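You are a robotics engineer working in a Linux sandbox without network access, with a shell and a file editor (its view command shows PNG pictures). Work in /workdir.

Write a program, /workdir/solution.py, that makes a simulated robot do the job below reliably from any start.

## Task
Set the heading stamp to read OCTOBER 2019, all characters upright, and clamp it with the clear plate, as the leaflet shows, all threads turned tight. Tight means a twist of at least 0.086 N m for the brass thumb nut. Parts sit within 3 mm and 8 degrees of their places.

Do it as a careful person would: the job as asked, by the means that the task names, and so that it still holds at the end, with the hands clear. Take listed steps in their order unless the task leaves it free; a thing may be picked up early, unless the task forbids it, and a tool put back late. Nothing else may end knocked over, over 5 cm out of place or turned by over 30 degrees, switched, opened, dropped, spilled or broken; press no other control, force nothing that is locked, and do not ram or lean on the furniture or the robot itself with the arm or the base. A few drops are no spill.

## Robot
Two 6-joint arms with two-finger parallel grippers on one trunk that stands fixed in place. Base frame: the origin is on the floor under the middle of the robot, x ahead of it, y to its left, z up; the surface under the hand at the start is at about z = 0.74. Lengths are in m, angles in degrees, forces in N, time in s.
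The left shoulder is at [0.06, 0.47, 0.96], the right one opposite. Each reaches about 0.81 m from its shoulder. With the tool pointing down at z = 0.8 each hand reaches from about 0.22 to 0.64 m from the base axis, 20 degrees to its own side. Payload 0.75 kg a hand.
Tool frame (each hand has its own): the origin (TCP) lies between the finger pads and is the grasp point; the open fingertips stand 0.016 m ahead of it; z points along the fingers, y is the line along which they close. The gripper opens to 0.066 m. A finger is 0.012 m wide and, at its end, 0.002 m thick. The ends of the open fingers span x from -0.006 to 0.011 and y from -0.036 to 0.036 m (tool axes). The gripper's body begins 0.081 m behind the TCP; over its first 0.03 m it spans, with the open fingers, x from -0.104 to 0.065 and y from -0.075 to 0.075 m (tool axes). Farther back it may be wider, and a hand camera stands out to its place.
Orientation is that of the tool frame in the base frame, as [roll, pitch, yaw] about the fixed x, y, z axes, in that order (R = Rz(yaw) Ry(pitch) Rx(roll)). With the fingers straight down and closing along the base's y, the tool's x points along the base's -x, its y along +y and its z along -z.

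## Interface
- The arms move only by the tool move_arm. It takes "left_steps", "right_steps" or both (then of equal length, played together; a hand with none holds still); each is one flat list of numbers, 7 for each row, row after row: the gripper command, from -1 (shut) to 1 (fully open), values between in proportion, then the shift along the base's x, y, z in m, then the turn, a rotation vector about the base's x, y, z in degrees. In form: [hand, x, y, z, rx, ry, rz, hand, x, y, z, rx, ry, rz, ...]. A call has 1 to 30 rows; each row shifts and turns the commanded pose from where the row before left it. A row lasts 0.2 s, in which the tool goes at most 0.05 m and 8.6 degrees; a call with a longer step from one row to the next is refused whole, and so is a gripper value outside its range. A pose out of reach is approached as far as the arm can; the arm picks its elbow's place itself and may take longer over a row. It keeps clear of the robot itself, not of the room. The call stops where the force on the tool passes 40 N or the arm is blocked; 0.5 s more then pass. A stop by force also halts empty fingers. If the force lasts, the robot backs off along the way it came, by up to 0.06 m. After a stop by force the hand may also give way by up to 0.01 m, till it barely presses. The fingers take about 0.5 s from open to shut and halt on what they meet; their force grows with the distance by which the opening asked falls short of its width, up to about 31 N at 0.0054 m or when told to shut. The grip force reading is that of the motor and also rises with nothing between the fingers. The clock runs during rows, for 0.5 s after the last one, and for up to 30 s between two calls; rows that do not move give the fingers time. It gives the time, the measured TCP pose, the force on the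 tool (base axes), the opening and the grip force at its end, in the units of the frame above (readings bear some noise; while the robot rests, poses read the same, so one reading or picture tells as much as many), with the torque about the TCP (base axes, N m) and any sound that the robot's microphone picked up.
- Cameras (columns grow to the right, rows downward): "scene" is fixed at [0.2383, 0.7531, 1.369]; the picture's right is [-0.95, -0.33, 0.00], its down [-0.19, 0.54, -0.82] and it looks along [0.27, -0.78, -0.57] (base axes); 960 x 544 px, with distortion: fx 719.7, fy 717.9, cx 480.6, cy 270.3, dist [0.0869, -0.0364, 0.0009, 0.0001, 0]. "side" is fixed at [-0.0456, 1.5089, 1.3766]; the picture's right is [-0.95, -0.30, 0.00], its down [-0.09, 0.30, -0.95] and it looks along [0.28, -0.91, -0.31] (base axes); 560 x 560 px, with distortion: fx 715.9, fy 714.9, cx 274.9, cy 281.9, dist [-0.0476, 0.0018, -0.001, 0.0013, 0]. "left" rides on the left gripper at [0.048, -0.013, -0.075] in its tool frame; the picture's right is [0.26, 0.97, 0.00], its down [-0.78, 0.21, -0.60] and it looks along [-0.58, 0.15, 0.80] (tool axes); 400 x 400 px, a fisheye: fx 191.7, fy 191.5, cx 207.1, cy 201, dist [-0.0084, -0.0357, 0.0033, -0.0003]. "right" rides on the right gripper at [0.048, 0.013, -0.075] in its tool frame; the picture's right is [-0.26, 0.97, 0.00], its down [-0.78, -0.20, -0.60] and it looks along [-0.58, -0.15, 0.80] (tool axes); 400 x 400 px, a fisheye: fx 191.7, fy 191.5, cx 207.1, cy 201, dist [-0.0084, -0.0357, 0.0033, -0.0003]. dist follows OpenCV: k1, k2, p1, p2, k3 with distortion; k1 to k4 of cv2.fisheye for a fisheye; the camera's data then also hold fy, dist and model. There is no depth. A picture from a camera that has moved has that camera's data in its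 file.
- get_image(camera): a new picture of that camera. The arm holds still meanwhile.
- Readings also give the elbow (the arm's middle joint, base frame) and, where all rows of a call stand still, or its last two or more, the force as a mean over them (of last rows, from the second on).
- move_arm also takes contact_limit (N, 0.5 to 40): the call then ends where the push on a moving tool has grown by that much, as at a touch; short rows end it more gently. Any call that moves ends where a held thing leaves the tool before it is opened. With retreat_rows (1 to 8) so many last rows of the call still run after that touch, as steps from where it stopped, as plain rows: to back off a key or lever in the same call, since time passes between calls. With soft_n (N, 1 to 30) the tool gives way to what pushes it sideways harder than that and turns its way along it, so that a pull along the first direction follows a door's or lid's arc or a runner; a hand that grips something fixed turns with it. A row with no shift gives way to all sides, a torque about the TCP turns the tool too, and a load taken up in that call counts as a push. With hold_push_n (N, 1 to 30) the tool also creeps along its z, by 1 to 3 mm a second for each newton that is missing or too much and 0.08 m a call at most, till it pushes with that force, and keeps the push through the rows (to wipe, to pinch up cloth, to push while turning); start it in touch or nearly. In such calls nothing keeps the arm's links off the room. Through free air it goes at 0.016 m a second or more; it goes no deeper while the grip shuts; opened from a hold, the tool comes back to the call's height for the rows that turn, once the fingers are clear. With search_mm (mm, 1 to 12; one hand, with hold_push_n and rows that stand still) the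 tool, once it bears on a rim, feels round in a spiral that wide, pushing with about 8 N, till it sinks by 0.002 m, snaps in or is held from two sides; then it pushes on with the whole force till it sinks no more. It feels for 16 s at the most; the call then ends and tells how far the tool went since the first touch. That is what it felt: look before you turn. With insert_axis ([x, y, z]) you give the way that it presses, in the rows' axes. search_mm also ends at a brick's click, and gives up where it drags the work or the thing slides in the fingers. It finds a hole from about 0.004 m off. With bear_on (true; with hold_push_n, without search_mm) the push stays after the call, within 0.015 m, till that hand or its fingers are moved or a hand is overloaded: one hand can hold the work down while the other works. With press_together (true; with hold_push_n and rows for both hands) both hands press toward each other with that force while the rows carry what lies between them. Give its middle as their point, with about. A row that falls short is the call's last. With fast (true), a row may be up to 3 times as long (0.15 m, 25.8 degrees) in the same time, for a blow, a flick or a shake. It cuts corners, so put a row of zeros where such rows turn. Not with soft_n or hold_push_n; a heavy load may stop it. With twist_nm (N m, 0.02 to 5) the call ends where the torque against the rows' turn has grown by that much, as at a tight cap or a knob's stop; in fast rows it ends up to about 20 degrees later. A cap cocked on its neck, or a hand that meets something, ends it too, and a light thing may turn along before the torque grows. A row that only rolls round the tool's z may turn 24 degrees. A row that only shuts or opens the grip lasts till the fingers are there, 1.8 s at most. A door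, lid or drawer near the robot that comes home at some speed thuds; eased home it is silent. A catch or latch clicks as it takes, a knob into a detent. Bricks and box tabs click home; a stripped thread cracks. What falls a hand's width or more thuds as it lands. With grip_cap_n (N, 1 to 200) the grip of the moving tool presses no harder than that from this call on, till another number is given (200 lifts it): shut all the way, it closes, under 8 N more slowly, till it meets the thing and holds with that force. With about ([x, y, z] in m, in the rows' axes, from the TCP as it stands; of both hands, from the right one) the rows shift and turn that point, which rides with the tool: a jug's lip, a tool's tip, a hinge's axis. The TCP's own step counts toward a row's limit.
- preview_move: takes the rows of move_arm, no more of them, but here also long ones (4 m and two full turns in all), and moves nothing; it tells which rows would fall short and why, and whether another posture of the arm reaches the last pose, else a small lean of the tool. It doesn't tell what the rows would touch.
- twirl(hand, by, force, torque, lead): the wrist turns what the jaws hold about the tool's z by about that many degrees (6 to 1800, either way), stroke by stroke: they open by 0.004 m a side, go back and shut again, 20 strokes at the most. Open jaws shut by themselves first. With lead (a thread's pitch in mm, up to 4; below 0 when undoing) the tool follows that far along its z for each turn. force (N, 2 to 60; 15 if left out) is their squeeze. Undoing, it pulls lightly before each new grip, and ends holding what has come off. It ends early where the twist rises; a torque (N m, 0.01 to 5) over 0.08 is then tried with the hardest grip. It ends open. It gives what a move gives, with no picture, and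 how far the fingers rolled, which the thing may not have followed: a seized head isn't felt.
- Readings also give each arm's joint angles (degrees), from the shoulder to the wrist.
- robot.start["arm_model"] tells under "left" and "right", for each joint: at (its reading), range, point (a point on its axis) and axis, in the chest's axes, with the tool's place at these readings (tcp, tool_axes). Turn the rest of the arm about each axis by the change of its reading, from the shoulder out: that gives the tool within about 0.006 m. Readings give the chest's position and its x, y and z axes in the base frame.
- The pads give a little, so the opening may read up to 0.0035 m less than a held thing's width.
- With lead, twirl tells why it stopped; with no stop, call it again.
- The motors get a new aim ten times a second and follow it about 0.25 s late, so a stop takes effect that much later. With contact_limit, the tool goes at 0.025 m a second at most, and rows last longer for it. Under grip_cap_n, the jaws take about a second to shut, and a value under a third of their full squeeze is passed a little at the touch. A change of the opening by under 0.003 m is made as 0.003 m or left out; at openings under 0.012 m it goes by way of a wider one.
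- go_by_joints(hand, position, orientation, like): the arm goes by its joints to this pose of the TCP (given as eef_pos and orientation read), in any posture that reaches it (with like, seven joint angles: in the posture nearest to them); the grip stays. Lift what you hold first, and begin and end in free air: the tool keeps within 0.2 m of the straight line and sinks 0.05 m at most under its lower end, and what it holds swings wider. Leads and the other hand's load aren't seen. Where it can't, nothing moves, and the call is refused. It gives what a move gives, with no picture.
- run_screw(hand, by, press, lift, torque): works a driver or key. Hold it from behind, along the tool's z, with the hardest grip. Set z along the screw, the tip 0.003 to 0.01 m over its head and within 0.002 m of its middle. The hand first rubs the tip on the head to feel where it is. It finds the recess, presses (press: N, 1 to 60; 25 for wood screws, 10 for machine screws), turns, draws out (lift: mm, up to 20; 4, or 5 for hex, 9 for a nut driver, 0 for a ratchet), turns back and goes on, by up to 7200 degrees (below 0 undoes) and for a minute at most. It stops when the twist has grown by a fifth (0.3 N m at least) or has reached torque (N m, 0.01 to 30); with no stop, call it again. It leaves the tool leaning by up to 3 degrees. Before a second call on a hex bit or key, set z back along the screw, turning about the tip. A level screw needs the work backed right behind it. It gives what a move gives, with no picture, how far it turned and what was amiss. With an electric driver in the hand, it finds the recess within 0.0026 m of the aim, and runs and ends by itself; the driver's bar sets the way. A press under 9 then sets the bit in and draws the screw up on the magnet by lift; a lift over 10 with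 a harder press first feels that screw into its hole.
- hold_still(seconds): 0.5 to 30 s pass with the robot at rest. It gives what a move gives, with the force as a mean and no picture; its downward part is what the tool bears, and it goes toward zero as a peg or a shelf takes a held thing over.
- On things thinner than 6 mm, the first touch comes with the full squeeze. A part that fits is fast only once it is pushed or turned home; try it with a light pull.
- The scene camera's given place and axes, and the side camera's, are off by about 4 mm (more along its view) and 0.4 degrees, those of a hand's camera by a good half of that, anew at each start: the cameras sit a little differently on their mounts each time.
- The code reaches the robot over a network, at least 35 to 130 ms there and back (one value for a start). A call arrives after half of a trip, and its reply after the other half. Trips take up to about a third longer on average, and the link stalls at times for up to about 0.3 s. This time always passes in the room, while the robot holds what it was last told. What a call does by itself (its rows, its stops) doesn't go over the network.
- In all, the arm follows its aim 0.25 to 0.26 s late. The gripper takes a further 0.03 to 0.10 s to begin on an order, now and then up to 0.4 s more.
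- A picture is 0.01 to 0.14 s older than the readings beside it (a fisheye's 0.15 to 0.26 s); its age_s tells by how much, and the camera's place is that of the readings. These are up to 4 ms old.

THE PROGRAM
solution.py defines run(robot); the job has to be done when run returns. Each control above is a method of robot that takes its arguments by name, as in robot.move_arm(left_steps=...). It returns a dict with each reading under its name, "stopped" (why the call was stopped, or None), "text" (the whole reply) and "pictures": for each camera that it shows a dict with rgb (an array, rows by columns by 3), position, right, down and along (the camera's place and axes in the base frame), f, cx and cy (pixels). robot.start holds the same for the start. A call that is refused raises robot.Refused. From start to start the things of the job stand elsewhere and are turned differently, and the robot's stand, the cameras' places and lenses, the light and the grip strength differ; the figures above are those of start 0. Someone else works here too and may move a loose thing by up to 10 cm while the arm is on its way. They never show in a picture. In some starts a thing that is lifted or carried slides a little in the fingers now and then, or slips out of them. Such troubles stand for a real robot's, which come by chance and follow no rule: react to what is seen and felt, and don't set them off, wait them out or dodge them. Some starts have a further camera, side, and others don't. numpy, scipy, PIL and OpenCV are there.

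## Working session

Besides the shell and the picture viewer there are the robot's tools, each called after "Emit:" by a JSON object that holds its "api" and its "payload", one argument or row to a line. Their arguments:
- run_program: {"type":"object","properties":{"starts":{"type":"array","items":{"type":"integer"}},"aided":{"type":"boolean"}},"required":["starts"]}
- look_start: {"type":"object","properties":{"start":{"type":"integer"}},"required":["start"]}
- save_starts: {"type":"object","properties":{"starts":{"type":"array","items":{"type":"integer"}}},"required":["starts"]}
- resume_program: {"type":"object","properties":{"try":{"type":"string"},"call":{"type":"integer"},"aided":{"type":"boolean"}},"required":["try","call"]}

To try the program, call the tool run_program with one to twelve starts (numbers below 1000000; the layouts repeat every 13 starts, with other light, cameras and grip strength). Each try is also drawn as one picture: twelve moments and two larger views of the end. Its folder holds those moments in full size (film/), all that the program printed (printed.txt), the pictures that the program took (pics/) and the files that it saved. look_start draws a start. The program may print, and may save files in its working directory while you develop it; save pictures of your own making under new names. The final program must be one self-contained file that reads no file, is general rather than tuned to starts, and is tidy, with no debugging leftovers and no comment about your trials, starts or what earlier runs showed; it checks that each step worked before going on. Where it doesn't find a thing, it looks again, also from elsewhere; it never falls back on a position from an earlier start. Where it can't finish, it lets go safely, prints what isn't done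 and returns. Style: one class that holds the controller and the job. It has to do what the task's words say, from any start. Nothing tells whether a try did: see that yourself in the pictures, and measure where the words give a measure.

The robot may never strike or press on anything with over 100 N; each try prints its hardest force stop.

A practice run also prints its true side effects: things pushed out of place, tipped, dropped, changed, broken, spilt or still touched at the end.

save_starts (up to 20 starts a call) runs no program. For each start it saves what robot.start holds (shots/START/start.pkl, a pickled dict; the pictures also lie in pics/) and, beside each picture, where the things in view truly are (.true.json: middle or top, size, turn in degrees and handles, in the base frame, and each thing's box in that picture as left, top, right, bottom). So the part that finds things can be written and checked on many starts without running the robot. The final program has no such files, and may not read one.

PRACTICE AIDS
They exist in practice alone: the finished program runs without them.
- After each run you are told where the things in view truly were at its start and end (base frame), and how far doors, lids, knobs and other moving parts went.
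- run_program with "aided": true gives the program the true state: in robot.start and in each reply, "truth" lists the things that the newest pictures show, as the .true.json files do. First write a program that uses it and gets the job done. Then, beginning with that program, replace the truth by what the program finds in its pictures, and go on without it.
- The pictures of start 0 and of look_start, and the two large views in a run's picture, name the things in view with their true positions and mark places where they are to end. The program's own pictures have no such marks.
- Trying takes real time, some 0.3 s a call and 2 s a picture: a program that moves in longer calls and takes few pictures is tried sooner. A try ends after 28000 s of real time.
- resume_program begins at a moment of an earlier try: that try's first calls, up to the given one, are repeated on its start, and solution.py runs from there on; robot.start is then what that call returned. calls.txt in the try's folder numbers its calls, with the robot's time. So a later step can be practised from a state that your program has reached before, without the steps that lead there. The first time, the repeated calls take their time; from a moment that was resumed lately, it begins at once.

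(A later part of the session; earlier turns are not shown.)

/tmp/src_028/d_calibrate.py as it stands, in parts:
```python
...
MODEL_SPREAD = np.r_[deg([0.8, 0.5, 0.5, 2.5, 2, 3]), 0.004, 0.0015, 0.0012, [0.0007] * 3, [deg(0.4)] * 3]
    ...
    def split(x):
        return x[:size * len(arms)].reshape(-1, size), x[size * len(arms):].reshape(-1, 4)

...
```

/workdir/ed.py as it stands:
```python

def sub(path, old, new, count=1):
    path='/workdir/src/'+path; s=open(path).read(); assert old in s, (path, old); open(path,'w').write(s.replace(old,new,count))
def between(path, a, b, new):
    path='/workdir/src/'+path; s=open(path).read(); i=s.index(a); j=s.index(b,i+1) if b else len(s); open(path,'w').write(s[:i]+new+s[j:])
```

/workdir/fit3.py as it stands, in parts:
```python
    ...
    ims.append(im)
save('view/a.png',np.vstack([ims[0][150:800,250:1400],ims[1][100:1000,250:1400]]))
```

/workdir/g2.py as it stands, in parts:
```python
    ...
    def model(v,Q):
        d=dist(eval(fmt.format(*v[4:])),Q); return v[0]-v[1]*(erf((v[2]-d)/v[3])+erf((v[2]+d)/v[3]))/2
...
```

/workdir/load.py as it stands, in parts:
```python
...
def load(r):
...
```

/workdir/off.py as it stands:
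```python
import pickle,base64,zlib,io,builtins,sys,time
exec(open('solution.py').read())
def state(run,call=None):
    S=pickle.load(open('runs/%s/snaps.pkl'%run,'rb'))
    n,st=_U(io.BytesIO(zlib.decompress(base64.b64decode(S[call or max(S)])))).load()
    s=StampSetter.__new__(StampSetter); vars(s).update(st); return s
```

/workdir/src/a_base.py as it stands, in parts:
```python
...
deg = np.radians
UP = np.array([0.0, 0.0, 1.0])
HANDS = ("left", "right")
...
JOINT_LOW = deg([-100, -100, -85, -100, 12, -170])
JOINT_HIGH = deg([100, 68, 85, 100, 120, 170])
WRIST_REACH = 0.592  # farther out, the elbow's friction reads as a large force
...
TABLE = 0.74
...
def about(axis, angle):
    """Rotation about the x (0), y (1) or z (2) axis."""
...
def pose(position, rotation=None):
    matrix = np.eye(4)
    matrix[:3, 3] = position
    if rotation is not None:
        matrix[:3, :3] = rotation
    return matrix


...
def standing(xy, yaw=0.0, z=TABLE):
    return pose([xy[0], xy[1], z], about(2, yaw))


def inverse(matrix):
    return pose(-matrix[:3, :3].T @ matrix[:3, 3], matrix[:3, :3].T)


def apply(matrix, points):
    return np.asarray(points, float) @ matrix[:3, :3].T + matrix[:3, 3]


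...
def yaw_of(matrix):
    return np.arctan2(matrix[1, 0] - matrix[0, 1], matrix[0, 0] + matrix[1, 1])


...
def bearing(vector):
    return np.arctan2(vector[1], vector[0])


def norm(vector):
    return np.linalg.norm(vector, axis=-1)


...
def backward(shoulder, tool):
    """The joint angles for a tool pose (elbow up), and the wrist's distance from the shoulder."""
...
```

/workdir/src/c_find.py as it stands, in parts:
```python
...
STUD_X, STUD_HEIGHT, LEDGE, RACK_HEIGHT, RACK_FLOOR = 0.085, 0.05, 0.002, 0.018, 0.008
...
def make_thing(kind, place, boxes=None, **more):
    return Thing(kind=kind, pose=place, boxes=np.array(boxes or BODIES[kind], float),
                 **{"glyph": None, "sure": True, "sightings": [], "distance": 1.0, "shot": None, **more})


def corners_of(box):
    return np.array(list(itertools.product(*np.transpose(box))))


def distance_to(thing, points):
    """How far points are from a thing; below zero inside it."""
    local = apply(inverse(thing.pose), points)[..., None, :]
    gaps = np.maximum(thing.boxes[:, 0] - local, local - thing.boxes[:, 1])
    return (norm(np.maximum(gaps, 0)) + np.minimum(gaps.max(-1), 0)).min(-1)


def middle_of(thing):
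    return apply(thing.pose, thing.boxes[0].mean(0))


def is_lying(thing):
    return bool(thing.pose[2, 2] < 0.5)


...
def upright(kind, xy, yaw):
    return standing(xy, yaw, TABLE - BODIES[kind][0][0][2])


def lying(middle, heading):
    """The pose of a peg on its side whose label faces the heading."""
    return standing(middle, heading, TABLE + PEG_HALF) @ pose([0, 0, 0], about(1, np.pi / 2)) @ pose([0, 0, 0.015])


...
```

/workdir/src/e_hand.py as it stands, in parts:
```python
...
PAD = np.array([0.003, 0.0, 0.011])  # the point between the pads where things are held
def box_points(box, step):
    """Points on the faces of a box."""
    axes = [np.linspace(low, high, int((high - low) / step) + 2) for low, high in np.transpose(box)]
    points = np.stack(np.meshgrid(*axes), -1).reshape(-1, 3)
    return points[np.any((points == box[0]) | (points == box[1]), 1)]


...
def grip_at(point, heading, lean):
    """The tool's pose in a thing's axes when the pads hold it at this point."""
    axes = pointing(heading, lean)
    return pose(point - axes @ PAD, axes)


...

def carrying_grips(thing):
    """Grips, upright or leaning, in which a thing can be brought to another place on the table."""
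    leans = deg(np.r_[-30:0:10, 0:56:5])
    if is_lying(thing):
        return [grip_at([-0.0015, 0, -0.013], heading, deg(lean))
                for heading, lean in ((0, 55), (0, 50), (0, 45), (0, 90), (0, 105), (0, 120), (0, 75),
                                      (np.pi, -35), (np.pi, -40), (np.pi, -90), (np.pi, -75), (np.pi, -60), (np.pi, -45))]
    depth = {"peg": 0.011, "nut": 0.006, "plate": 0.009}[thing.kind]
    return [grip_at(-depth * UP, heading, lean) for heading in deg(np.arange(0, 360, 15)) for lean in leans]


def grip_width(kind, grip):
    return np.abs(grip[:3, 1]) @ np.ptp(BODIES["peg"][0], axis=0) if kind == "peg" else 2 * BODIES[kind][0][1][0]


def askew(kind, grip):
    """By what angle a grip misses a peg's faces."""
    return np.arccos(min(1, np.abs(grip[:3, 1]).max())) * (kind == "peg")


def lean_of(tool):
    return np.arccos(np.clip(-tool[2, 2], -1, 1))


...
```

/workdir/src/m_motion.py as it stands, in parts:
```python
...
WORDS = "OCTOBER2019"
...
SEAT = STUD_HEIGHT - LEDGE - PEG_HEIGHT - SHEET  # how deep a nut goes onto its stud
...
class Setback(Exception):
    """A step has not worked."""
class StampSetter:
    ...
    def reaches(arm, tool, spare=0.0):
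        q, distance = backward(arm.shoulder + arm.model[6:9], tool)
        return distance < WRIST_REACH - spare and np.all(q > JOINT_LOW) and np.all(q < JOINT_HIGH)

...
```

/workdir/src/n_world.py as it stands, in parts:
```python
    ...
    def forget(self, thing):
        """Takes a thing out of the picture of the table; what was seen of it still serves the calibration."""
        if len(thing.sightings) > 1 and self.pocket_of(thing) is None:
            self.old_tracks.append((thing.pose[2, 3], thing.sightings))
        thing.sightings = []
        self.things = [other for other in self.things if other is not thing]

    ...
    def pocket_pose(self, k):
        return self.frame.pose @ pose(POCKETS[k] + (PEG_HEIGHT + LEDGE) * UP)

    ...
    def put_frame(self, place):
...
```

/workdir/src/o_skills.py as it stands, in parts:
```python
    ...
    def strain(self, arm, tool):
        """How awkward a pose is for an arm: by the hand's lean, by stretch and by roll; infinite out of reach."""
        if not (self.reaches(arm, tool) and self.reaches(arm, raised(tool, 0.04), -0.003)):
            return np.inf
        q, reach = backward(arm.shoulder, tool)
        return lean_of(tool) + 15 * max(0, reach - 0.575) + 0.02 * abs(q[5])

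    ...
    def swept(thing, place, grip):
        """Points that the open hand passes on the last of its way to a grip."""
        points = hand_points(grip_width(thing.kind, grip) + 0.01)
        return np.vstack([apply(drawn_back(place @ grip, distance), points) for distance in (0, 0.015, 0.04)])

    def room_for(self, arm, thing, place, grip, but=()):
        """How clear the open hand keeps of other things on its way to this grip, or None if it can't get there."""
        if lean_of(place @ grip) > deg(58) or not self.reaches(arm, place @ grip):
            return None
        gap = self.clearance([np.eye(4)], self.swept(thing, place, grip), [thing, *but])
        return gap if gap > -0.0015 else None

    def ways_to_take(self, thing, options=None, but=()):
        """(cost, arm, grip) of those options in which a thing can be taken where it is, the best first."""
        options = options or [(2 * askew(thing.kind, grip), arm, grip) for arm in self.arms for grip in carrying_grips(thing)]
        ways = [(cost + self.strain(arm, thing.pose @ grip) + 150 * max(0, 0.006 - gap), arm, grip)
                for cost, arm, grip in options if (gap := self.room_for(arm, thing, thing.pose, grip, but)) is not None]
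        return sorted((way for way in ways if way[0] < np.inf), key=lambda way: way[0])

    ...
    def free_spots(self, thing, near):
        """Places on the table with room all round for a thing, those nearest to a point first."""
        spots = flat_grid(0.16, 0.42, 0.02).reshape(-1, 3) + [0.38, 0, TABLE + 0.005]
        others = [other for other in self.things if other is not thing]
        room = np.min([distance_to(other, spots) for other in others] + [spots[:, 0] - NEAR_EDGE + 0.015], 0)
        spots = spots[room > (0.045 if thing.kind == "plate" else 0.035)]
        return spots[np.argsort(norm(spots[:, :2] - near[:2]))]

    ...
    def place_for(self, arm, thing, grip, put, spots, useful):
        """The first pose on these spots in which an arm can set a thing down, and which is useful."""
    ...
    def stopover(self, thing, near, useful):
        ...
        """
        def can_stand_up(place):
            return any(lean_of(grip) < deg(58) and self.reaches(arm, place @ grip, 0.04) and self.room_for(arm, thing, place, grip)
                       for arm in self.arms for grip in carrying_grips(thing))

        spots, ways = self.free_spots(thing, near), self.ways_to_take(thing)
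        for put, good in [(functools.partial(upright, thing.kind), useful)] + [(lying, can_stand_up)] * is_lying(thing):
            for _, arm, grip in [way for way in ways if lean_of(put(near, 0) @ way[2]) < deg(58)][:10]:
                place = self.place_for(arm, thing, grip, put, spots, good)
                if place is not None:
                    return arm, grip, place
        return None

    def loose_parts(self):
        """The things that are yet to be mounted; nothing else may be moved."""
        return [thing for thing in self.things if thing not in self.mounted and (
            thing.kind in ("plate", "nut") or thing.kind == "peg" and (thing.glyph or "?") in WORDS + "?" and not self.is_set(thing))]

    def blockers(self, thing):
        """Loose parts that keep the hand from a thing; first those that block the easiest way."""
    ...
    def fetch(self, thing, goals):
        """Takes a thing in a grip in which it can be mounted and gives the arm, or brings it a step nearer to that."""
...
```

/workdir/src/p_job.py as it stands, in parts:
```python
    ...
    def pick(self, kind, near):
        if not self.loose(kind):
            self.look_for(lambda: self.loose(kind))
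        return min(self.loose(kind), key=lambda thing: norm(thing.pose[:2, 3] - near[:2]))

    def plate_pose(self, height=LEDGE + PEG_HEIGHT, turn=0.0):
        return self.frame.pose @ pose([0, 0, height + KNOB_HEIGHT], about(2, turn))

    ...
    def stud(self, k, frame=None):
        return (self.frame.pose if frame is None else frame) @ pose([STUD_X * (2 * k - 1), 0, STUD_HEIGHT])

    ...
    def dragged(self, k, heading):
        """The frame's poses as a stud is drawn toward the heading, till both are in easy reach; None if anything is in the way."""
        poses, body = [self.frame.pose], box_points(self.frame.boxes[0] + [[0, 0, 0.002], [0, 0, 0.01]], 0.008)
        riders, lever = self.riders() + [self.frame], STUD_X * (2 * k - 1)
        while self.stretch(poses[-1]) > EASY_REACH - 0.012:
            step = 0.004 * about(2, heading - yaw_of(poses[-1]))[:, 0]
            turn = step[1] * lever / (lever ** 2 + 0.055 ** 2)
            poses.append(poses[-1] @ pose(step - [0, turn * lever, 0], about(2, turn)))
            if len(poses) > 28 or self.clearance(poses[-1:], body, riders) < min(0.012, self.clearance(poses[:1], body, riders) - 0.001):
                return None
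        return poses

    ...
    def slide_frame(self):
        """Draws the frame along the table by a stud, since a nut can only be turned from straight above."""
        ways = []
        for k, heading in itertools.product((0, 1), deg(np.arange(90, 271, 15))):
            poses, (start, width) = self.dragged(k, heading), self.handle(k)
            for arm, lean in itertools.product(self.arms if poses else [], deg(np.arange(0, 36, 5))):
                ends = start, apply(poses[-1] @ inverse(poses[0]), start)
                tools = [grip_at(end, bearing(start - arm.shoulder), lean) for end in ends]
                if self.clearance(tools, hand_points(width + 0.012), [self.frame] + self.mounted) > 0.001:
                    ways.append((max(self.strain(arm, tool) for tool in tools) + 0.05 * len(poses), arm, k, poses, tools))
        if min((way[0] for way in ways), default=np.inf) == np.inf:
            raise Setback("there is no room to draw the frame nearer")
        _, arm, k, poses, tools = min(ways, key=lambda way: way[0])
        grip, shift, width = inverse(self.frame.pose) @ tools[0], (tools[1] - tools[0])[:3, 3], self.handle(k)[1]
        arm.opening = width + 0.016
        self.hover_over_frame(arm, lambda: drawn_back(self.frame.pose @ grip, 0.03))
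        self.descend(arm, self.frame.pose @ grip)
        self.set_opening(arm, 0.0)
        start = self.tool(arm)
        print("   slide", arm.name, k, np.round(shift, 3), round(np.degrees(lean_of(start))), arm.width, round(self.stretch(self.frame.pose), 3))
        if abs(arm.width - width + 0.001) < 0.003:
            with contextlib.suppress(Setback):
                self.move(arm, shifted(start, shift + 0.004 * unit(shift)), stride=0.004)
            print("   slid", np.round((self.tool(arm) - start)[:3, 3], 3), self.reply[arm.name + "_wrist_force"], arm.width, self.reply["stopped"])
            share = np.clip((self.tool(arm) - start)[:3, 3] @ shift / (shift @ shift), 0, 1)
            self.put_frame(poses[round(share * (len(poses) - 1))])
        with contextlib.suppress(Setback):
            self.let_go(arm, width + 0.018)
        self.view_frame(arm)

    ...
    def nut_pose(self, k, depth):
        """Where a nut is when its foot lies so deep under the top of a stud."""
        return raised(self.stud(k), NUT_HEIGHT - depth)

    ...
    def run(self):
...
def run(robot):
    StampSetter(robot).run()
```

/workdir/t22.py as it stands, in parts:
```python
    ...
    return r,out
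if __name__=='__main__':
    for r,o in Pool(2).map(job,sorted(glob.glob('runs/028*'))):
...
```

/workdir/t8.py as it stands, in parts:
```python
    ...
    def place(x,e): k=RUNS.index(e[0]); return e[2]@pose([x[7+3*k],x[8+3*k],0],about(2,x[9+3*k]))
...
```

View /workdir/runs/033_start4/film.png

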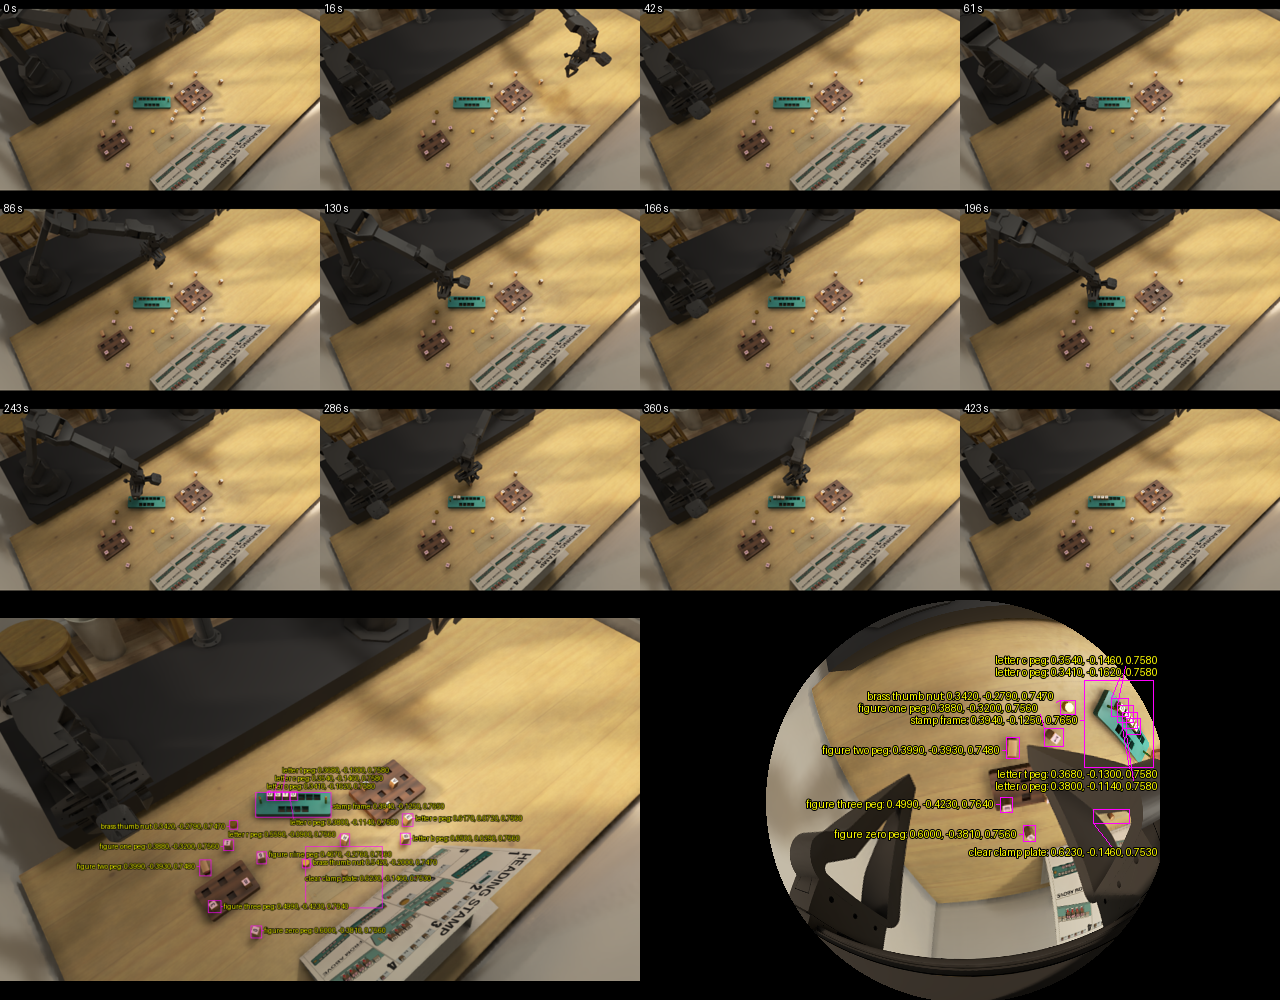

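```bash
cd /workdir && cat > t24.py <<'E'
exec(open('off.py').read())
s=state('033_start4',190)
for t in s.things: print(t.kind,t.glyph,np.round(t.pose[:3,3],3),round(np.degrees(yaw_of(t.pose))), np.round(t.boxes[0][1],3) if t.kind in('rack',) else '')
for g in 'BE':
  B=[t for t in s.things if t.glyph==g][0]
  for arm in s.arms:
    for grip in carrying_grips(B):
        tool=B.pose@grip
        if s.reaches(arm,tool) and lean_of(tool)<deg(58):
            P=s.swept(B,B.pose,grip)
            d=sorted((round(distance_to(t,P).min()*1e3,1),t.kind+str(t.glyph)) for t in s.things if t is not B)[:2]
            print(g,arm.name,round(np.degrees(bearing(tool[:3,2]))),round(np.degrees(lean_of(tool))),'askew',round(np.degrees(askew('peg',grip))),'strain',round(s.strain(arm,tool),2),d,round((P[:,2].min()-TABLE)*1e3,1), round(backward(arm.shoulder,tool)[1],3))
print([ (b.kind,b.glyph) for b in s.blockers([t for t in s.things if t.glyph=='B'][0])])
E
python3 t24.py
```

```text
rack None [0.517 0.093 0.74 ] 90 [0.09  0.064 0.018]
rack None [ 0.481 -0.373  0.74 ] 90 [0.066 0.043 0.018]
leaflet None [ 0.712 -0.127  0.74 ] 0 
peg R [ 0.563 -0.085  0.773] -156 
peg N [0.565 0.057 0.781] -90 
peg E [0.619 0.076 0.773] -2 
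peg M [0.481 0.056 0.781] -90 
peg V [0.522 0.12  0.781] 0 
peg 3 [ 0.504 -0.419  0.781] 178 
peg 8 [ 0.506 -0.335  0.781] -91 
peg 0 [ 0.606 -0.377  0.773] -55 
peg 1 [ 0.393 -0.317  0.773] -132 
peg B [0.653 0.034 0.773] 150 
peg 9 [ 0.472 -0.273  0.773] 70 
frame None [ 0.398 -0.122  0.74 ] 51 
peg None [ 0.388 -0.386  0.748] 168 
plate None [ 0.625 -0.156  0.766] 86 
nut None [ 0.547 -0.195  0.754] 0 
nut None [ 0.347 -0.275  0.754] 0 
peg None [0.169 0.001 0.748] 86 
peg None [ 0.169 -0.063  0.748] 88 
plate None [ 0.629 -0.141  0.766] 85 
peg O [ 0.345 -0.158  0.775] 51 
peg C [ 0.358 -0.142  0.775] 51 
peg T [ 0.371 -0.127  0.775] 51 
peg O [ 0.384 -0.111  0.775] 51 
B left -45 55 askew 15 strain 0.98 [(np.float64(-3.2), 'pegN'), (np.float64(-1.6), 'rackNone')] 14.4 0.573
E left -2 35 askew 0 strain 0.83 [(np.float64(11.0), 'pegN'), (np.float64(11.7), 'pegV')] 14.6 0.589
E left -2 40 askew 0 strain 0.76 [(np.float64(2.8), 'pegV'), (np.float64(6.7), 'pegN')] 14.4 0.578
E left -2 45 askew 0 strain 0.81 [(np.float64(-2.0), 'pegV'), (np.float64(2.5), 'pegN')] 14.4 0.568
E left -2 50 askew 0 strain 0.9 [(np.float64(-5.7), 'pegV'), (np.float64(0.0), 'pegN')] 14.3 0.56
E left -2 55 askew 0 strain 0.99 [(np.float64(-7.4), 'pegV'), (np.float64(-2.8), 'pegM')] 14.4 0.553
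E left -62 30 askew 30 strain 0.8 [(np.float64(13.2), 'rackNone'), (np.float64(16.3), 'pegN')] 15.5 0.59
E left -47 30 askew 45 strain 0.64 [(np.float64(10.1), 'pegN'), (np.float64(13.4), 'rackNone')] 15.5 0.579
E left -17 30 askew 15 strain 0.69 [(np.float64(5.3), 'pegN'), (np.float64(17.9), 'rackNone')] 15.5 0.583
E left -77 50 askew 15 strain 0.97 [(np.float64(0.2), 'pegV'), (np.float64(7.6), 'rackNone')] 14.3 0.579
E left -77 55 askew 15 strain 0.99 [(np.float64(-1.6), 'rackNone'), (np.float64(1.5), 'pegV')] 14.4 0.574
E left -62 35 askew 30 strain 0.73 [(np.float64(12.6), 'rackNone'), (np.float64(16.4), 'pegN')] 14.6 0.582
E left -62 40 askew 30 strain 0.72 [(np.float64(11.4), 'rackNone'), (np.float64(12.7), 'pegV')] 14.4 0.57
E left -62 45 askew 30 strain 0.81 [(np.float64(6.4), 'pegV'), (np.float64(10.1), 'rackNone')] 14.4 0.56
E left -62 50 askew 30 strain 0.9 [(np.float64(2.1), 'pegV'), (np.float64(7.6), 'rackNone')] 14.3 0.551
E left -62 55 askew 30 strain 0.99 [(np.float64(-1.6), 'rackNone'), (np.float64(0.9), 'pegV')] 14.4 0.543
E left -47 30 askew 45 strain 0.67 [(np.float64(9.2), 'pegN'), (np.float64(13.9), 'rackNone')] 14.8 0.584
E left -47 35 askew 45 strain 0.62 [(np.float64(9.8), 'pegN'), (np.float64(11.7), 'pegV')] 14.6 0.569
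E left -47 40 askew 45 strain 0.71 [(np.float64(2.8), 'pegV'), (np.float64(9.1), 'pegN')] 14.4 0.556
E left -47 45 askew 45 strain 0.8 [(np.float64(-2.2), 'pegV'), (np.float64(8.8), 'pegN')] 14.4 0.544
E left -47 50 askew 45 strain 0.9 [(np.float64(-5.7), 'pegV'), (np.float64(7.6), 'rackNone')] 14.3 0.533
E left -32 30 askew 30 strain 0.63 [(np.float64(6.5), 'pegN'), (np.float64(15.8), 'rackNone')] 14.8 0.582
E left -32 35 askew 30 strain 0.61 [(np.float64(3.6), 'pegN'), (np.float64(11.7), 'pegV')] 14.6 0.566
E left -32 40 askew 30 strain 0.7 [(np.float64(0.6), 'pegN'), (np.float64(2.8), 'pegV')] 14.4 0.552
E left -32 45 askew 30 strain 0.79 [(np.float64(-6.3), 'pegV'), (np.float64(0.7), 'pegN')] 14.4 0.54
E left -17 30 askew 15 strain 0.72 [(np.float64(8.6), 'pegN'), (np.float64(19.2), 'rackNone')] 14.8 0.587
E left -17 35 askew 15 strain 0.62 [(np.float64(5.1), 'pegN'), (np.float64(11.7), 'pegV')] 14.6 0.573
E left -17 40 askew 15 strain 0.71 [(np.float64(2.0), 'pegN'), (np.float64(2.8), 'pegV')] 14.4 0.56
E left -17 45 askew 15 strain 0.81 [(np.float64(-6.3), 'pegV'), (np.float64(0.4), 'pegN')] 14.4 0.548
E left -17 50 askew 15 strain 0.9 [(np.float64(-7.7), 'pegV'), (np.float64(-2.1), 'pegN')] 14.3 0.538
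E left -17 55 askew 15 strain 1.0 [(np.float64(-7.6), 'pegV'), (np.float64(-4.9), 'pegN')] 14.4 0.529
[]
```

```bash
cd /workdir && cat > t25.py <<'E'
exec(open('off.py').read())
s=state('033_start4',190)
B=[t for t in s.things if t.glyph=='B'][0]
arm=s.arms[0]
for h in range(-75,10,15):
  for lean in range(35,60,5):
        grip=grip_at(-0.011*UP,deg(h)-yaw_of(B.pose),deg(lean)); tool=B.pose@grip
        q,d=backward(arm.shoulder+arm.model[6:9],tool)
        P=s.swept(B,B.pose,grip)
        dd=sorted((float(round(distance_to(t,P).min()*1e3,1)),t.kind+str(t.glyph)) for t in s.things if t is not B)[:2]
        if d<0.604: print(h,lean,np.round(np.degrees(q)),round(d,3),dd)
import pickle
st=pickle.load(open('shots/0/start.pkl','rb'))
print(st['arm_model']['left']['range'])
E
python3 t25.py
```

```text
-60 50 [-30.  74. -58. -41.  35.  56.] 0.596 [(-1.0, 'pegN'), (6.4, 'pegE')]
-60 55 [-30.  72. -51. -56.  30.  71.] 0.588 [(-1.6, 'rackNone'), (0.1, 'pegN')]
-45 45 [-34.  71. -55. -15.  30.  21.] 0.593 [(5.0, 'pegN'), (10.9, 'pegE')]
-45 50 [-34.  69. -46. -25.  20.  31.] 0.581 [(-1.1, 'pegN'), (6.9, 'pegE')]
-45 55 [-34.  67. -40. -47.  12.  53.] 0.572 [(-2.7, 'pegN'), (-1.6, 'rackNone')]
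-30 45 [-38.  71. -54.  12.  29. -16.] 0.592 [(2.7, 'pegN'), (6.6, 'pegE')]
-30 50 [-38.  68. -46.  20.  19. -24.] 0.581 [(1.6, 'pegN'), (3.8, 'pegE')]
-30 55 [-38.  67. -40.  41.  11. -45.] 0.571 [(-3.9, 'pegN'), (-1.6, 'rackNone')]
-15 45 [-42.  78. -68.  28.  42. -41.] 0.603 [(2.7, 'pegN'), (4.4, 'pegE')]
-15 50 [-42.  73. -55.  41.  32. -54.] 0.593 [(-2.0, 'pegN'), (2.1, 'pegE')]
-15 55 [-43.  71. -48.  57.  27. -70.] 0.585 [(-3.9, 'pegN'), (-1.6, 'rackNone')]
[[-175.0, 175.0], [-104.0, 70.0], [0.0, 0.0], [2.0, 178.0], [-175.0, 175.0], [-105.0, 126.0], [-175.0, 175.0]]
```

```bash
cd /workdir && cat load.py | head -30; cat > t26.py <<'E'
import json,glob,numpy as np
for k in range(13):
    T={}
    for f in sorted(glob.glob('shots/%d/pics/*.true.json'%k)):
        J=json.load(open(f))
        J=J if isinstance(J,list) else J.get('things',J)
        for t in J: T[(t['name'],tuple(np.round(t.get('middle',t.get('top')),3)))]=t
    out=[]
    for (n,p),t in T.items():
        d=min(np.hypot(p[0]-.06,p[1]-s) for s in(.47,-.47))
        out.append((round(d,3),n.replace('letter ','').replace(' peg','').replace('figure ','')[:6],p[0],p[1]))
    P=np.array([o[2:] for o in out]); D=np.linalg.norm(P[:,None]-P,axis=-1)+np.eye(len(P))
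    print(k,len(out),round(D.min(),3),' | '.join('%.3f %s %.2f %.2f'%o for o in sorted(out)[::-1][:4]))
print(t)
E
python3 t26.py; ls runs | tr '\n' ' '
```

```text
import pickle,glob,sys,numpy as np
for f in sorted(glob.glob('/workdir/src/[a-l]_*.py')): exec(compile(open(f).read(),f,'exec'))
RUNS=sorted(glob.glob('/workdir/runs/008_start*'))
NAME=dict(zip('o c t b e r n v m two zero one nine eight three'.split(),'OCTBERNVM201983'))
def load(r):
    shots,things,sh=pickle.load(open(r+'/log.pkl','rb'))
    for s in shots: s['view']=make_view(s['pic'])
    for h in HANDS:
        S=[s for s in shots if s['cam']==h]; v=make_view(S[0]['pic']); v.rgb=np.percentile([s['view'].rgb for s in S[:8]],70,axis=0).astype(np.float32)
        m=inverse(fit_outline(v,inverse(inverse(S[0]['read'])@v.pose),finger_marks(),dark_edge,[.004]*3+[.004]*3,(9,5,3,2)).pose)
        hide_hand(v,m,.066)
        for s in S: s['mount']=m; s['view'].clear=v.clear.copy()
    return shots,things,sh
002_start0 003_start0 004_start0 005_start0 006_start1 006_start4 007_start13 007_start15 007_start16 007_start18 007_start19 007_start20 007_start21 007_start22 007_start23 007_start24 007_start25 008_start26 008_start27 008_start30 008_start31 008_start32 008_start34 008_start38 011_start0 011_start2 012_start0 012_start1 012_start2 012_start4 013_start0 013_start2 013_start3 013_start5 014_start5 015_start0 016_start0 017_start0 017_start1 017_start2 017_start3 017_start5 017_start7 018_start0 019_start0 020_start0 021_start0 022_start0 023_start0 024_start0 025_start0 026_start0 027_start0 028_start0 028_start1 028_start3 028_start4 028_start5 028_start7 029_start3 030_start3 031_start3 032_start3 033_start0 033_start2 033_start4 033_start6 Traceback (most recent call last):
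  File "/workdir/t26.py", line 7, in <module>
    for t in J: T[(t['name'],tuple(np.round(t.get('middle',t.get('top')),3)))]=t
                                   ~~~~~~~~^^^^^^^^^^^^^^^^^^^^^^^^^^^^^^^^
    return _wrapfunc(a, 'round', decimals=decimals, out=out)
    return _wrapit(obj, method, *args, **kwds)
    result = getattr(arr, method)(*args, **kwds)
TypeError: unsupported operand type(s) for *: 'NoneType' and 'float'
```

```bash
cd /workdir && ls shots/4/pics; python3 -c "
import json;J=json.load(open('shots/4/pics/000_scene.true.json'));print(len(J));print(J[:2] if isinstance(J,list) else {k:(v[:2] if isinstance(v,list) else v) for k,v in J.items()})"
```

```text
000_left.json
000_left.png
000_left.true.json
000_right.json
000_right.png
000_right.true.json
000_scene.json
000_scene.png
000_scene.true.json
000_side.json
000_side.png
000_side.true.json
2
{'time_s': 0.0, 'things': [{'name': 'stamp frame', 'centre': [0.414, -0.106, 0.765], 'size': [0.196, 0.066, 0.05], 'yaw': 51.0, 'tilt': 0, 'foot_top_z': [0.74, 0.79], 'box': [399, 262, 512, 300]}, {'name': 'letter o peg', 'centre': [0.397, 0.044, 0.756], 'size': [0.016, 0.016, 0.033], 'yaw': 121.0, 'tilt': 0, 'foot_top_z': [0.74, 0.773], 'box': [508, 219, 520, 237]}]}
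```

```bash
cd /workdir && sed -i "s/t.get('middle',t.get('top'))/t['centre']/" t26.py && python3 t26.py
```

```text
0 16 0.06 0.682 clear  0.61 -0.06 | 0.680 brass  0.69 -0.22 | 0.663 o 0.55 0.02 | 0.650 e 0.67 0.23
1 16 0.049 0.708 o 0.62 0.04 | 0.687 r 0.63 0.09 | 0.687 e 0.65 -0.12 | 0.589 t 0.49 -0.07
2 16 0.036 0.694 clear  0.61 -0.05 | 0.651 b 0.64 0.18 | 0.626 r 0.56 0.09 | 0.624 o 0.63 0.21
3 16 0.051 0.689 clear  0.58 -0.02 | 0.641 b 0.66 0.25 | 0.631 brass  0.68 -0.33 | 0.609 brass  0.59 -0.18
4 16 0.047 0.737 b 0.65 0.03 | 0.685 e 0.62 0.07 | 0.650 clear  0.62 -0.15 | 0.638 c 0.54 -0.05
5 16 0.039 0.694 c 0.69 0.19 | 0.662 r 0.57 -0.04 | 0.653 o 0.65 -0.18 | 0.644 b 0.59 -0.11
6 16 0.041 0.695 o 0.68 0.15 | 0.662 clear  0.57 -0.05 | 0.585 two 0.64 -0.36 | 0.577 t 0.40 0.00
7 16 0.051 0.729 o 0.67 -0.07 | 0.687 t 0.68 -0.17 | 0.639 clear  0.59 -0.12 | 0.595 brass  0.63 -0.30
8 16 0.054 0.730 r 0.65 -0.04 | 0.642 o 0.60 0.13 | 0.620 clear  0.59 -0.15 | 0.595 two 0.62 -0.28
9 16 0.052 0.696 r 0.70 0.20 | 0.692 brass  0.63 -0.08 | 0.656 clear  0.57 -0.06 | 0.654 e 0.65 0.18
10 16 0.047 0.716 o 0.64 -0.05 | 0.690 clear  0.64 0.09 | 0.627 stamp  0.49 -0.02 | 0.605 two 0.62 -0.23
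11 16 0.05 0.728 r 0.62 0.01 | 0.677 t 0.60 0.06 | 0.664 clear  0.65 -0.17 | 0.654 c 0.56 -0.05
12 16 0.043 0.735 c 0.64 0.02 | 0.692 clear  0.58 -0.01 | 0.647 t 0.64 -0.18 | 0.604 o 0.51 0.07
{'name': 'letter m peg', 'centre': [0.509, 0.151, 0.764], 'size': [0.016, 0.016, 0.033], 'yaw': -84.0, 'tilt': 0, 'foot_top_z': [0.748, 0.781], 'box': [200, 364, 218, 389]}
```

```bash
cd /workdir && cat > cover.py <<'E'
import sys,time,builtins
src=''.join(open(f).read() for f in sorted(__import__('glob').glob('/workdir/src/[a-e]_*.py'))+sorted(__import__('glob').glob('/workdir/src/[m-p]_*.py')))
exec(compile(src,'all','exec'))
def layout(seed):
    R=np.random.default_rng(seed);U=R.uniform;T=[]
    SH=np.array([[.06,.47],[.06,-.47]])
    def pts(t): return apply(t.pose,np.vstack([box_points(b,.01) for b in t.boxes]))
    def put(make,gap,far=.74):
        for _ in range(3000):
            t=make()
            if norm(middle_of(t)[:2]-SH).min()<far and all(distance_to(o,pts(t)).min()>gap*(2 if o.kind=='leaflet' else 1) for o in T) and pts(t)[:,0].min()>.22: T.append(t);return t
        raise ValueError
    T.append(make_thing('leaflet',standing([U(.68,.76),U(-.22,-.02)])@pose([0,0,0],about(1,deg(25))),[((0,-.24,0),(.2,.24,.31))]))
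    for c,h,n,gl in(((U(.52,.56),U(.09,.21)),(.09,.064),(4,3),'NVM'),((U(.38,.52),U(-.38,-.23)),(.066,.043),(3,2),'83')):
        r=make_thing('rack',standing(c,np.pi/2),[((-h[0],-h[1],0),(*h,RACK_HEIGHT))]);T.append(r)
        for g,k in zip(gl,R.permutation(n[0]*n[1])):
            T.append(make_thing('peg',r.pose@pose([(k%n[0]-(n[0]-1)/2)*.043,(k//n[0]-(n[1]-1)/2)*.042,.041]),glyph=g,votes={(g,0):1}))
    frame=put(lambda:make_thing('frame',standing([U(.32,.52),U(-.17,-.02)],U(0,7))),.02)
    put(lambda:make_thing('plate',upright('plate',[U(.31,.65),U(-.2,.1)],deg(U(60,120)))),.015,.7)
    lie=R.integers(11) if U()<.3 else -1
    for k,g in enumerate(WORDS):
        xy=lambda:[U(.27,.7),U(-.31,.36) if k<7 else U(-.49,.02)]
        if k==lie: put(lambda:make_thing('peg',lying(xy(),U(0,7)),hidden=g),.02,.68)
        else: put(lambda:make_thing('peg',upright('peg',xy(),U(0,7)),glyph=g,votes={(g,0):1},distance=.1),.02)
    for k in(0,1): put(lambda:make_thing('nut',upright('nut',[U(.27,.7),U(-.49,.02)],0)),.02,.7)
    return T,frame
class Mock(StampSetter):
    def __init__(s,seed):
        s.robot=SimpleNamespace(Refused=KeyError);s.reply={'time_s':0}
        s.stand = make_thing("stand", np.eye(4), [((-0.3, -0.7, 0), (0.165, 0.7, 0.84))])
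        while True:
            try: s.things,s.frame=layout(seed);break
            except ValueError: seed+=100000
        s.old_tracks,s.lost_at,s.sweeps,s.mounted,s.proofread,s.tries=[],None,0,[],True,collections.Counter()
        R=np.random.default_rng(seed)
        s.arms=[SimpleNamespace(name=h,shoulder=np.array([.06,y,.96]),model=MODEL_SPREAD*R.normal(size=len(MODEL_SPREAD))*.7,held=None,grip=None,parked=True,width=.016,opening=.066) for h,y in zip(HANDS,(.47,-.47))]
        s.log=[];s.moves=0
    def look_at(s,*a,**k): return None
    def confirm(s,t):
        if t.glyph=='?': t.glyph=t.hidden;t.votes={(t.glyph,0):1};t.pose=t.pose@pose([0,0,0],about(2,np.pi/2*np.random.randint(4)))
        return True
    def take(s,arm,t,grip):
        s.log.append((t.kind,t.glyph,arm.name,round(np.degrees(lean_of(t.pose@grip))),round(np.degrees(askew(t.kind,grip))),s.room_for(arm,t,t.pose,grip)))
        s.forget(t);arm.held,arm.grip=t,grip;s.moves+=1
    def set_down(s,arm,place):
        t=arm.held
        if t.kind=='peg' and not t.glyph and place[2,2]>.5: t.glyph,t.votes='?',{}
        t.pose=place;s.things.append(t);arm.held=None
    def insert(s,arm,k): s.set_down(arm,s.pocket_pose(k))
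    def recalibrate(s): pass
    def set_plate(s):
        p=s.pick('plate',s.frame.pose[:3,3]);arm=s.fetch(p,[s.plate_pose(turn=t) for t in(0,np.pi)])
        if arm: s.set_down(arm,s.plate_pose());s.mounted.append(p)
    def start_nut(s,k):
        nut=s.pick('nut',s.stud(k)[:3,3]);arm=s.fetch(nut,[s.nut_pose(k,0)@pose([0,0,0],about(2,t)) for t in deg(np.arange(0,360,60))])
        if arm: s.set_down(arm,s.nut_pose(k,SEAT));s.mounted.append(nut);nut.stud,nut.seated,nut.stops,nut.turned=k,True,2,0
    def draw_frame(s,arm,k,poses,tools): s.put_frame(poses[-1])
    def withdraw(s): pass
    def look_for(s,f): raise Setback('missing')
def draw(s,name):
    im=np.full((800,560,3),255,np.uint8);f=lambda p:np.int32(np.c_[(p[:,0]-.15)*800,(.47-p[:,1])*800])
    for t in s.things:
        for b in t.boxes: cv2.polylines(im,[cv2.convexHull(f(apply(t.pose,corners_of(b))))],True,(0,0,0))
        if t.glyph: cv2.putText(im,t.glyph,tuple(map(int,f(t.pose[None,:3,3])[0]+[8,0])),0,.5,(0,0,255))
    for a in s.arms: cv2.circle(im,tuple(map(int,f(a.shoulder[None])[0])),int(.59*800),(0,180,0))
    return im
def go(seed,quiet=True):
    out=[];globals()['print']=lambda *a:out.append(' '.join(map(str,a)))
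    s=Mock(seed);s.run();globals()['print']=builtins.print
    return s,out
if __name__=='__main__':
    for seed in range(int(sys.argv[1]),int(sys.argv[2])):
        t=time.time();s,out=go(seed)
        tight=[(l[0],l[1],l[3],l[4],round(l[5]*1e3,1)) for l in s.log if l[5]<.003 or l[4]>20]
        builtins.print(seed,out[-1][:40],s.moves,round(time.time()-t),sorted(set(o[9:] for o in out if o.startswith('Setback'))),str(tight).replace('np.float64',''),flush=True)
E
python3 - <<'E'
from ed import *
sub('src/p_job.py','''        _, arm, k, poses, tools = min(ways, key=lambda way: way[0])
        grip, shift''','''        self.draw_frame(*min(ways, key=lambda way: way[0])[1:])

    def draw_frame(self, arm, k, poses, tools):
        grip, shift''')
E
export OMP_NUM_THREADS=1 OPENBLAS_NUM_THREADS=1; (timeout 550 python3 cover.py 0 20 > /tmp/c0.txt 2>&1 &  timeout 550 python3 cover.py 20 40 > /tmp/c1.txt 2>&1; wait); cat /tmp/c0.txt /tmp/c1.txt | cut -c1-220
```

```text
0 Done. 20 2 [] []
Traceback (most recent call last):
  File "/workdir/cover.py", line 73, in <module>
    t=time.time();s,out=go(seed)
                        ~~^^^^^^
  File "/workdir/cover.py", line 69, in go
    s=Mock(seed);s.run();globals()['print']=builtins.print
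                 ~~~~~^^
  File "all", line 1886, in run
  File "all", line 1869, in attempt
  File "all", line 1723, in slide_frame
  File "all", line 1330, in hover_over_frame
  File "all", line 1053, in hover
  File "all", line 1016, in travel
  File "all", line 1020, in cross
AttributeError: 'types.SimpleNamespace' object has no attribute 'in_step'
20 Done. 20 4 [] []
Traceback (most recent call last):
  File "/workdir/cover.py", line 73, in <module>
    t=time.time();s,out=go(seed)
                        ~~^^^^^^
  File "/workdir/cover.py", line 69, in go
    s=Mock(seed);s.run();globals()['print']=builtins.print
                 ~~~~~^^
  File "all", line 1886, in run
  File "all", line 1869, in attempt
  File "all", line 1723, in slide_frame
  File "all", line 1330, in hover_over_frame
  File "all", line 1053, in hover
  File "all", line 1016, in travel
  File "all", line 1020, in cross
AttributeError: 'types.SimpleNamespace' object has no attribute 'in_step'Traceback (most recent call last):
  File "<stdin>", line 2, in <module>
  File "/workdir/ed.py", line 3, in sub
    path='/workdir/src/'+path; s=open(path).read(); assert old in s, (path, old); open(path,'w').write(s.replace(old,new,count))
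                                 ~~~~^^^^^^
FileNotFoundError: [Errno 2] No such file or directory: '/workdir/src/src/p_job.py'
```

```bash
cd /workdir && python3 - <<'E'
from ed import *
sub('p_job.py','''        _, arm, k, poses, tools = min(ways, key=lambda way: way[0])
        grip, shift''','''        self.draw_frame(*min(ways, key=lambda way: way[0])[1:])

    def draw_frame(self, arm, k, poses, tools):
        grip, shift''')
E
cat > cov.sh <<'E'
#!/bin/bash
cd /workdir; export OMP_NUM_THREADS=1 OPENBLAS_NUM_THREADS=1; N=${1:-40}
(timeout 560 python3 cover.py 0 $N > /tmp/c0.txt 2>&1 &  timeout 560 python3 cover.py $N $((2*N)) > /tmp/c1.txt 2>&1; wait)
cat /tmp/c0.txt /tmp/c1.txt > /tmp/c.txt; echo done $(grep -c Done /tmp/c.txt) of $(wc -l < /tmp/c.txt); grep -v Done /tmp/c.txt | cut -c1-150
E
chmod +x cov.sh; ./cov.sh 40; grep Done /tmp/c.txt | grep -v '\[\]$' | cut -c1-150 | head -30
```

```text
done 69 of 80
6 Not done: setting peg 9, 0, and what fol 13 1 ['no way is free for the hand'] []
8 Not done: setting peg 5, B, and what fol 5 2 ['no way is free for the hand'] []
10 Not done: setting peg 6, E, and what fol 8 2 ['no way is free for the hand'] []
18 Not done: setting peg 7, R, and what fol 10 3 ['no way is free for the hand'] []
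27 Not done: setting peg 4, O, and what fol 19 8 [] [('peg', 'C', 45, 0, (2.7))]
36 Not done: setting peg 3, T, and what fol 16 9 ['there is no room to draw the frame nearer'] []
41 Not done: drawing the frame nearer, and  18 10 ['there is no room to draw the frame nearer'] [('peg', '1', 50, 30, (5.2))]
43 Not done: drawing the frame nearer, and  19 7 ['there is no room to draw the frame nearer'] []
48 Not done: setting peg 8, 2, and what fol 11 3 ['no way is free for the hand'] []
56 Not done: setting peg 6, E, and what fol 10 4 ['no way is free for the hand'] [('peg', 'O', 55, 15, (-1.4))]
58 Not done: drawing the frame nearer, and  19 11 ['there is no room to draw the frame nearer'] [('peg', None, 35, 0, (0.8))]
14 Done. 21 4 ['there is no room to draw the frame nearer'] [('peg', 'R', 40, 0, (2.8))]
45 Done. 24 7 ['there is no room to draw the frame nearer'] [('peg', None, 35, 0, (2.5))]
55 Done. 23 4 [] [('peg', 'E', 45, 30, (8.7))]
66 Done. 23 4 [] [('peg', 'O', 50, 30, (7.6))]
67 Done. 22 3 [] [('peg', None, 35, 0, (2.1))]
69 Done. 20 3 [] [('peg', 'O', 40, 15, (2.8))]
71 Done. 19 3 [] [('peg', 'T', 45, 15, (2.7))]
75 Done. 22 3 [] [('peg', None, 35, 0, (0.0))]
76 Done. 18 2 [] [('peg', 'C', 40, 30, (10.0)), ('peg', 'O', 45, 30, (7.9))]
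77 Done. 23 3 [] [('peg', None, 35, 0, (-1.5))]
```

```bash
cd /workdir && cat > t27.py <<'E'
import sys
exec(open('cover.py').read().split("if __name__")[0])
ims=[]
for seed in map(int,sys.argv[1:]):
    s,out=go(seed); im=draw(s,'')
    cv2.putText(im,str(seed)+' '+out[-1][10:34],(5,25),0,.8,(200,0,0),2); ims.append(cv2.resize(im,None,fx=.5,fy=.5,interpolation=cv2.INTER_AREA))
while len(ims)%4: ims.append(ims[0]*0)
cv2.imwrite('view/a.png',np.vstack([np.hstack(ims[i:i+4]) for i in range(0,len(ims),4)]))
E
python3 t27.py 6 8 10 18 27 48 56 41
```

```text
(no output)
```

View /workdir/view/a.png

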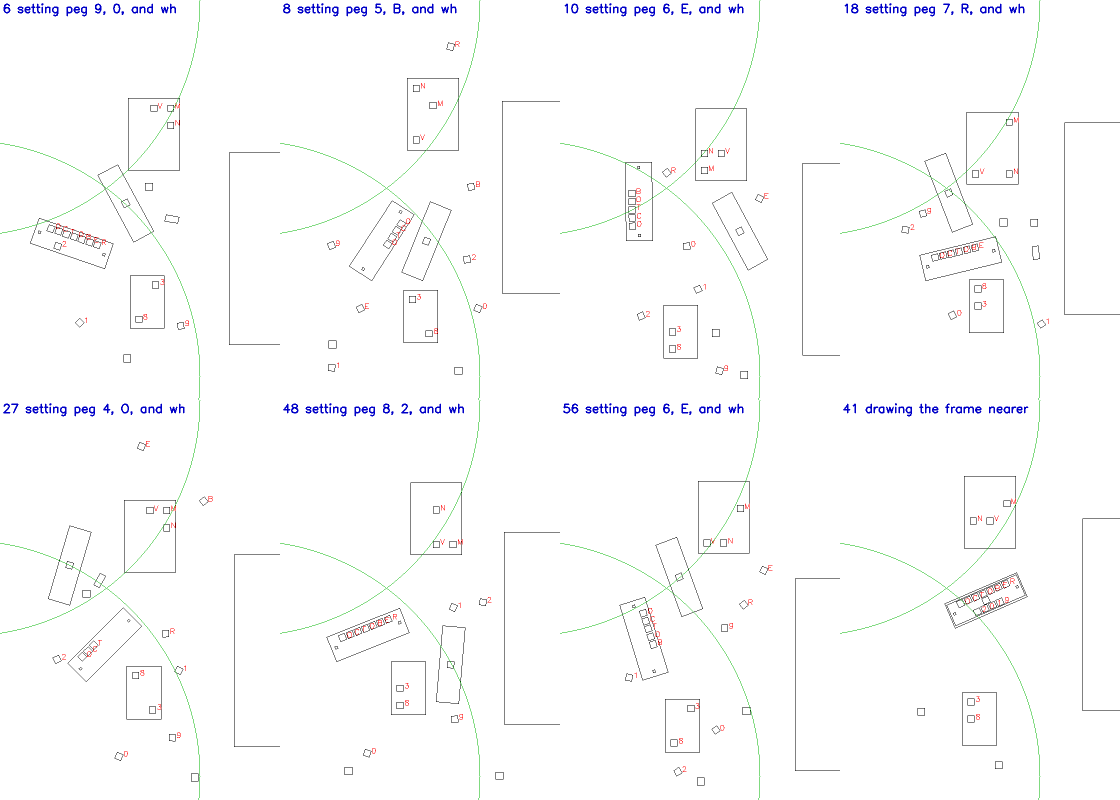

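```bash
cd /workdir && python3 - <<'E'
from ed import *
between('e_hand.py','def carrying_grips(thing):','def grip_width','''def carrying_grips(thing):
    """(cost, grip) of the grips in which a thing can be brought to another place on the table.

    Grips that miss a peg's faces or take only its top cost more; they serve at the end of the reach.
    """
    headings, leans = deg(np.arange(0, 360, 7.5)), deg(np.r_[-30:0:10, 0:56:5])
    if is_lying(thing):
        grips = [(0, grip_at([-0.0015, 0, -0.013], heading, deg(lean)))
                 for heading, lean in ((0, 55), (0, 50), (0, 45), (np.pi, -35), (np.pi, -40), (np.pi, -45))]
        table = inverse(lying((0, 0), 0))
        grips += [(0.2, table @ grip_at((TABLE + 0.0095) * UP, heading, lean)) for heading in headings[::2] for lean in leans]
    else:
        depth = {"peg": 0.011, "nut": 0.006, "plate": 0.009}[thing.kind]
        grips = [(cost, grip_at(about(2, heading) @ point, heading, lean)) for heading in headings for lean in leans
                 for cost, point in [(0, -depth * UP)] + [(0.25, [-0.003, 0, -0.006])] * int(lean > deg(32))]
    return [(cost + 2 * askew(thing.kind, grip), grip) for cost, grip in grips]


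''')
sub('o_skills.py','[(2 * askew(thing.kind, grip), arm, grip) for arm in self.arms for grip in carrying_grips(thing)]','[(cost, arm, grip) for cost, grip in carrying_grips(thing) for arm in self.arms]')
between('o_skills.py','        def can_stand_up(place):','    def loose_parts','''        def can_stand_up(place):
            return any(self.reaches(arm, place @ grip, 0.04) and self.room_for(arm, thing, place, grip)
                       for arm in self.arms for grip in raising)

        spots, ways = self.free_spots(thing, near), self.ways_to_take(thing)
        choices = [(functools.partial(upright, thing.kind), useful, ways)]
        if is_lying(thing):
            raising = [grip for cost, grip in carrying_grips(thing) if cost == 0]
            choices = [(choices[0][0], useful, self.ways_to_take(thing, list(itertools.product([0], self.arms, raising)))),
                       (lying, can_stand_up, ways)]
        for put, good, ways in choices:
            for _, arm, grip in ways[:10]:
                place = self.place_for(arm, thing, grip, put, spots, good)
                if place is not None:
                    return arm, grip, place
        return None

''')
sub('a_base.py','JOINT_HIGH = deg([100, 68,','JOINT_HIGH = deg([100, 69.3,')
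sub('m_motion.py','''        return distance < WRIST_REACH - spare and np.all(q > JOINT_LOW) and np.all(q < JOINT_HIGH)''','''        return distance < WRIST_REACH - spare and np.all((JOINT_LOW < q - arm.model[:6]) & (q - arm.model[:6] < JOINT_HIGH))''')
sub('p_job.py','len(poses) > 28','len(poses) > 45')
E
python3 - <<'E'
exec(open('/workdir/cover.py').read().split("if __name__")[0])
t=make_thing('peg',lying((0,0),0))
for c,g in carrying_grips(t)[:8]: print(c, np.round(np.degrees([lean_of(g),lean_of(t.pose@g)])), np.round(apply(t.pose@g,PAD),4))
E
./cov.sh 40
```

```text
0.0 [55. 35.] [0.002  0.     0.7495]
0.0 [50. 40.] [0.002  0.     0.7495]
0.0 [45. 45.] [0.002  0.     0.7495]
0.0 [35. 55.] [0.002  0.     0.7495]
0.0 [40. 50.] [0.002  0.     0.7495]
0.0 [45. 45.] [0.002  0.     0.7495]
0.2 [60. 30.] [0.     0.     0.7495]
0.2 [70. 20.] [0.     0.     0.7495]
done 78 of 80
36 Not done: setting peg 3, T, and what fol 16 19 ['there is no room to draw the frame nearer'] []
43 Not done: drawing the frame nearer, and  19 12 ['there is no room to draw the frame nearer'] []
```

```bash
cd /workdir && sed -i 's/if cost == 0\]/if cost < 0.1]/' src/o_skills.py && grep Done /tmp/c.txt | grep -v '\[\]$' | cut -c1-150 | head -30; awk '{print $4}' /tmp/c.txt | sort -n | tail -5; python3 t27.py 36 43
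```

```text
6 Done. 22 5 [] [('peg', None, 35, 0, (0.7))]
18 Done. 22 8 [] [('peg', None, 35, 0, (-0.0))]
41 Done. 20 10 ['there is no room to draw the frame nearer'] [('peg', '1', 50, 23, (8.1))]
45 Done. 23 12 ['there is no room to draw the frame nearer'] [('peg', None, 35, 0, (2.5))]
48 Done. 21 6 [] [('peg', '2', 55, 30, (7.6))]
56 Done. 23 6 [] [('peg', 'O', 45, 0, (2.5))]
58 Done. 21 11 ['there is no room to draw the frame nearer'] [('peg', None, 35, 0, (0.8))]
67 Done. 22 7 [] [('peg', None, 35, 0, (2.1))]
75 Done. 22 8 [] [('peg', None, 35, 0, (0.7))]
77 Done. 23 9 [] [('peg', None, 35, 0, (-1.5))]
10
10
11
11
12
```

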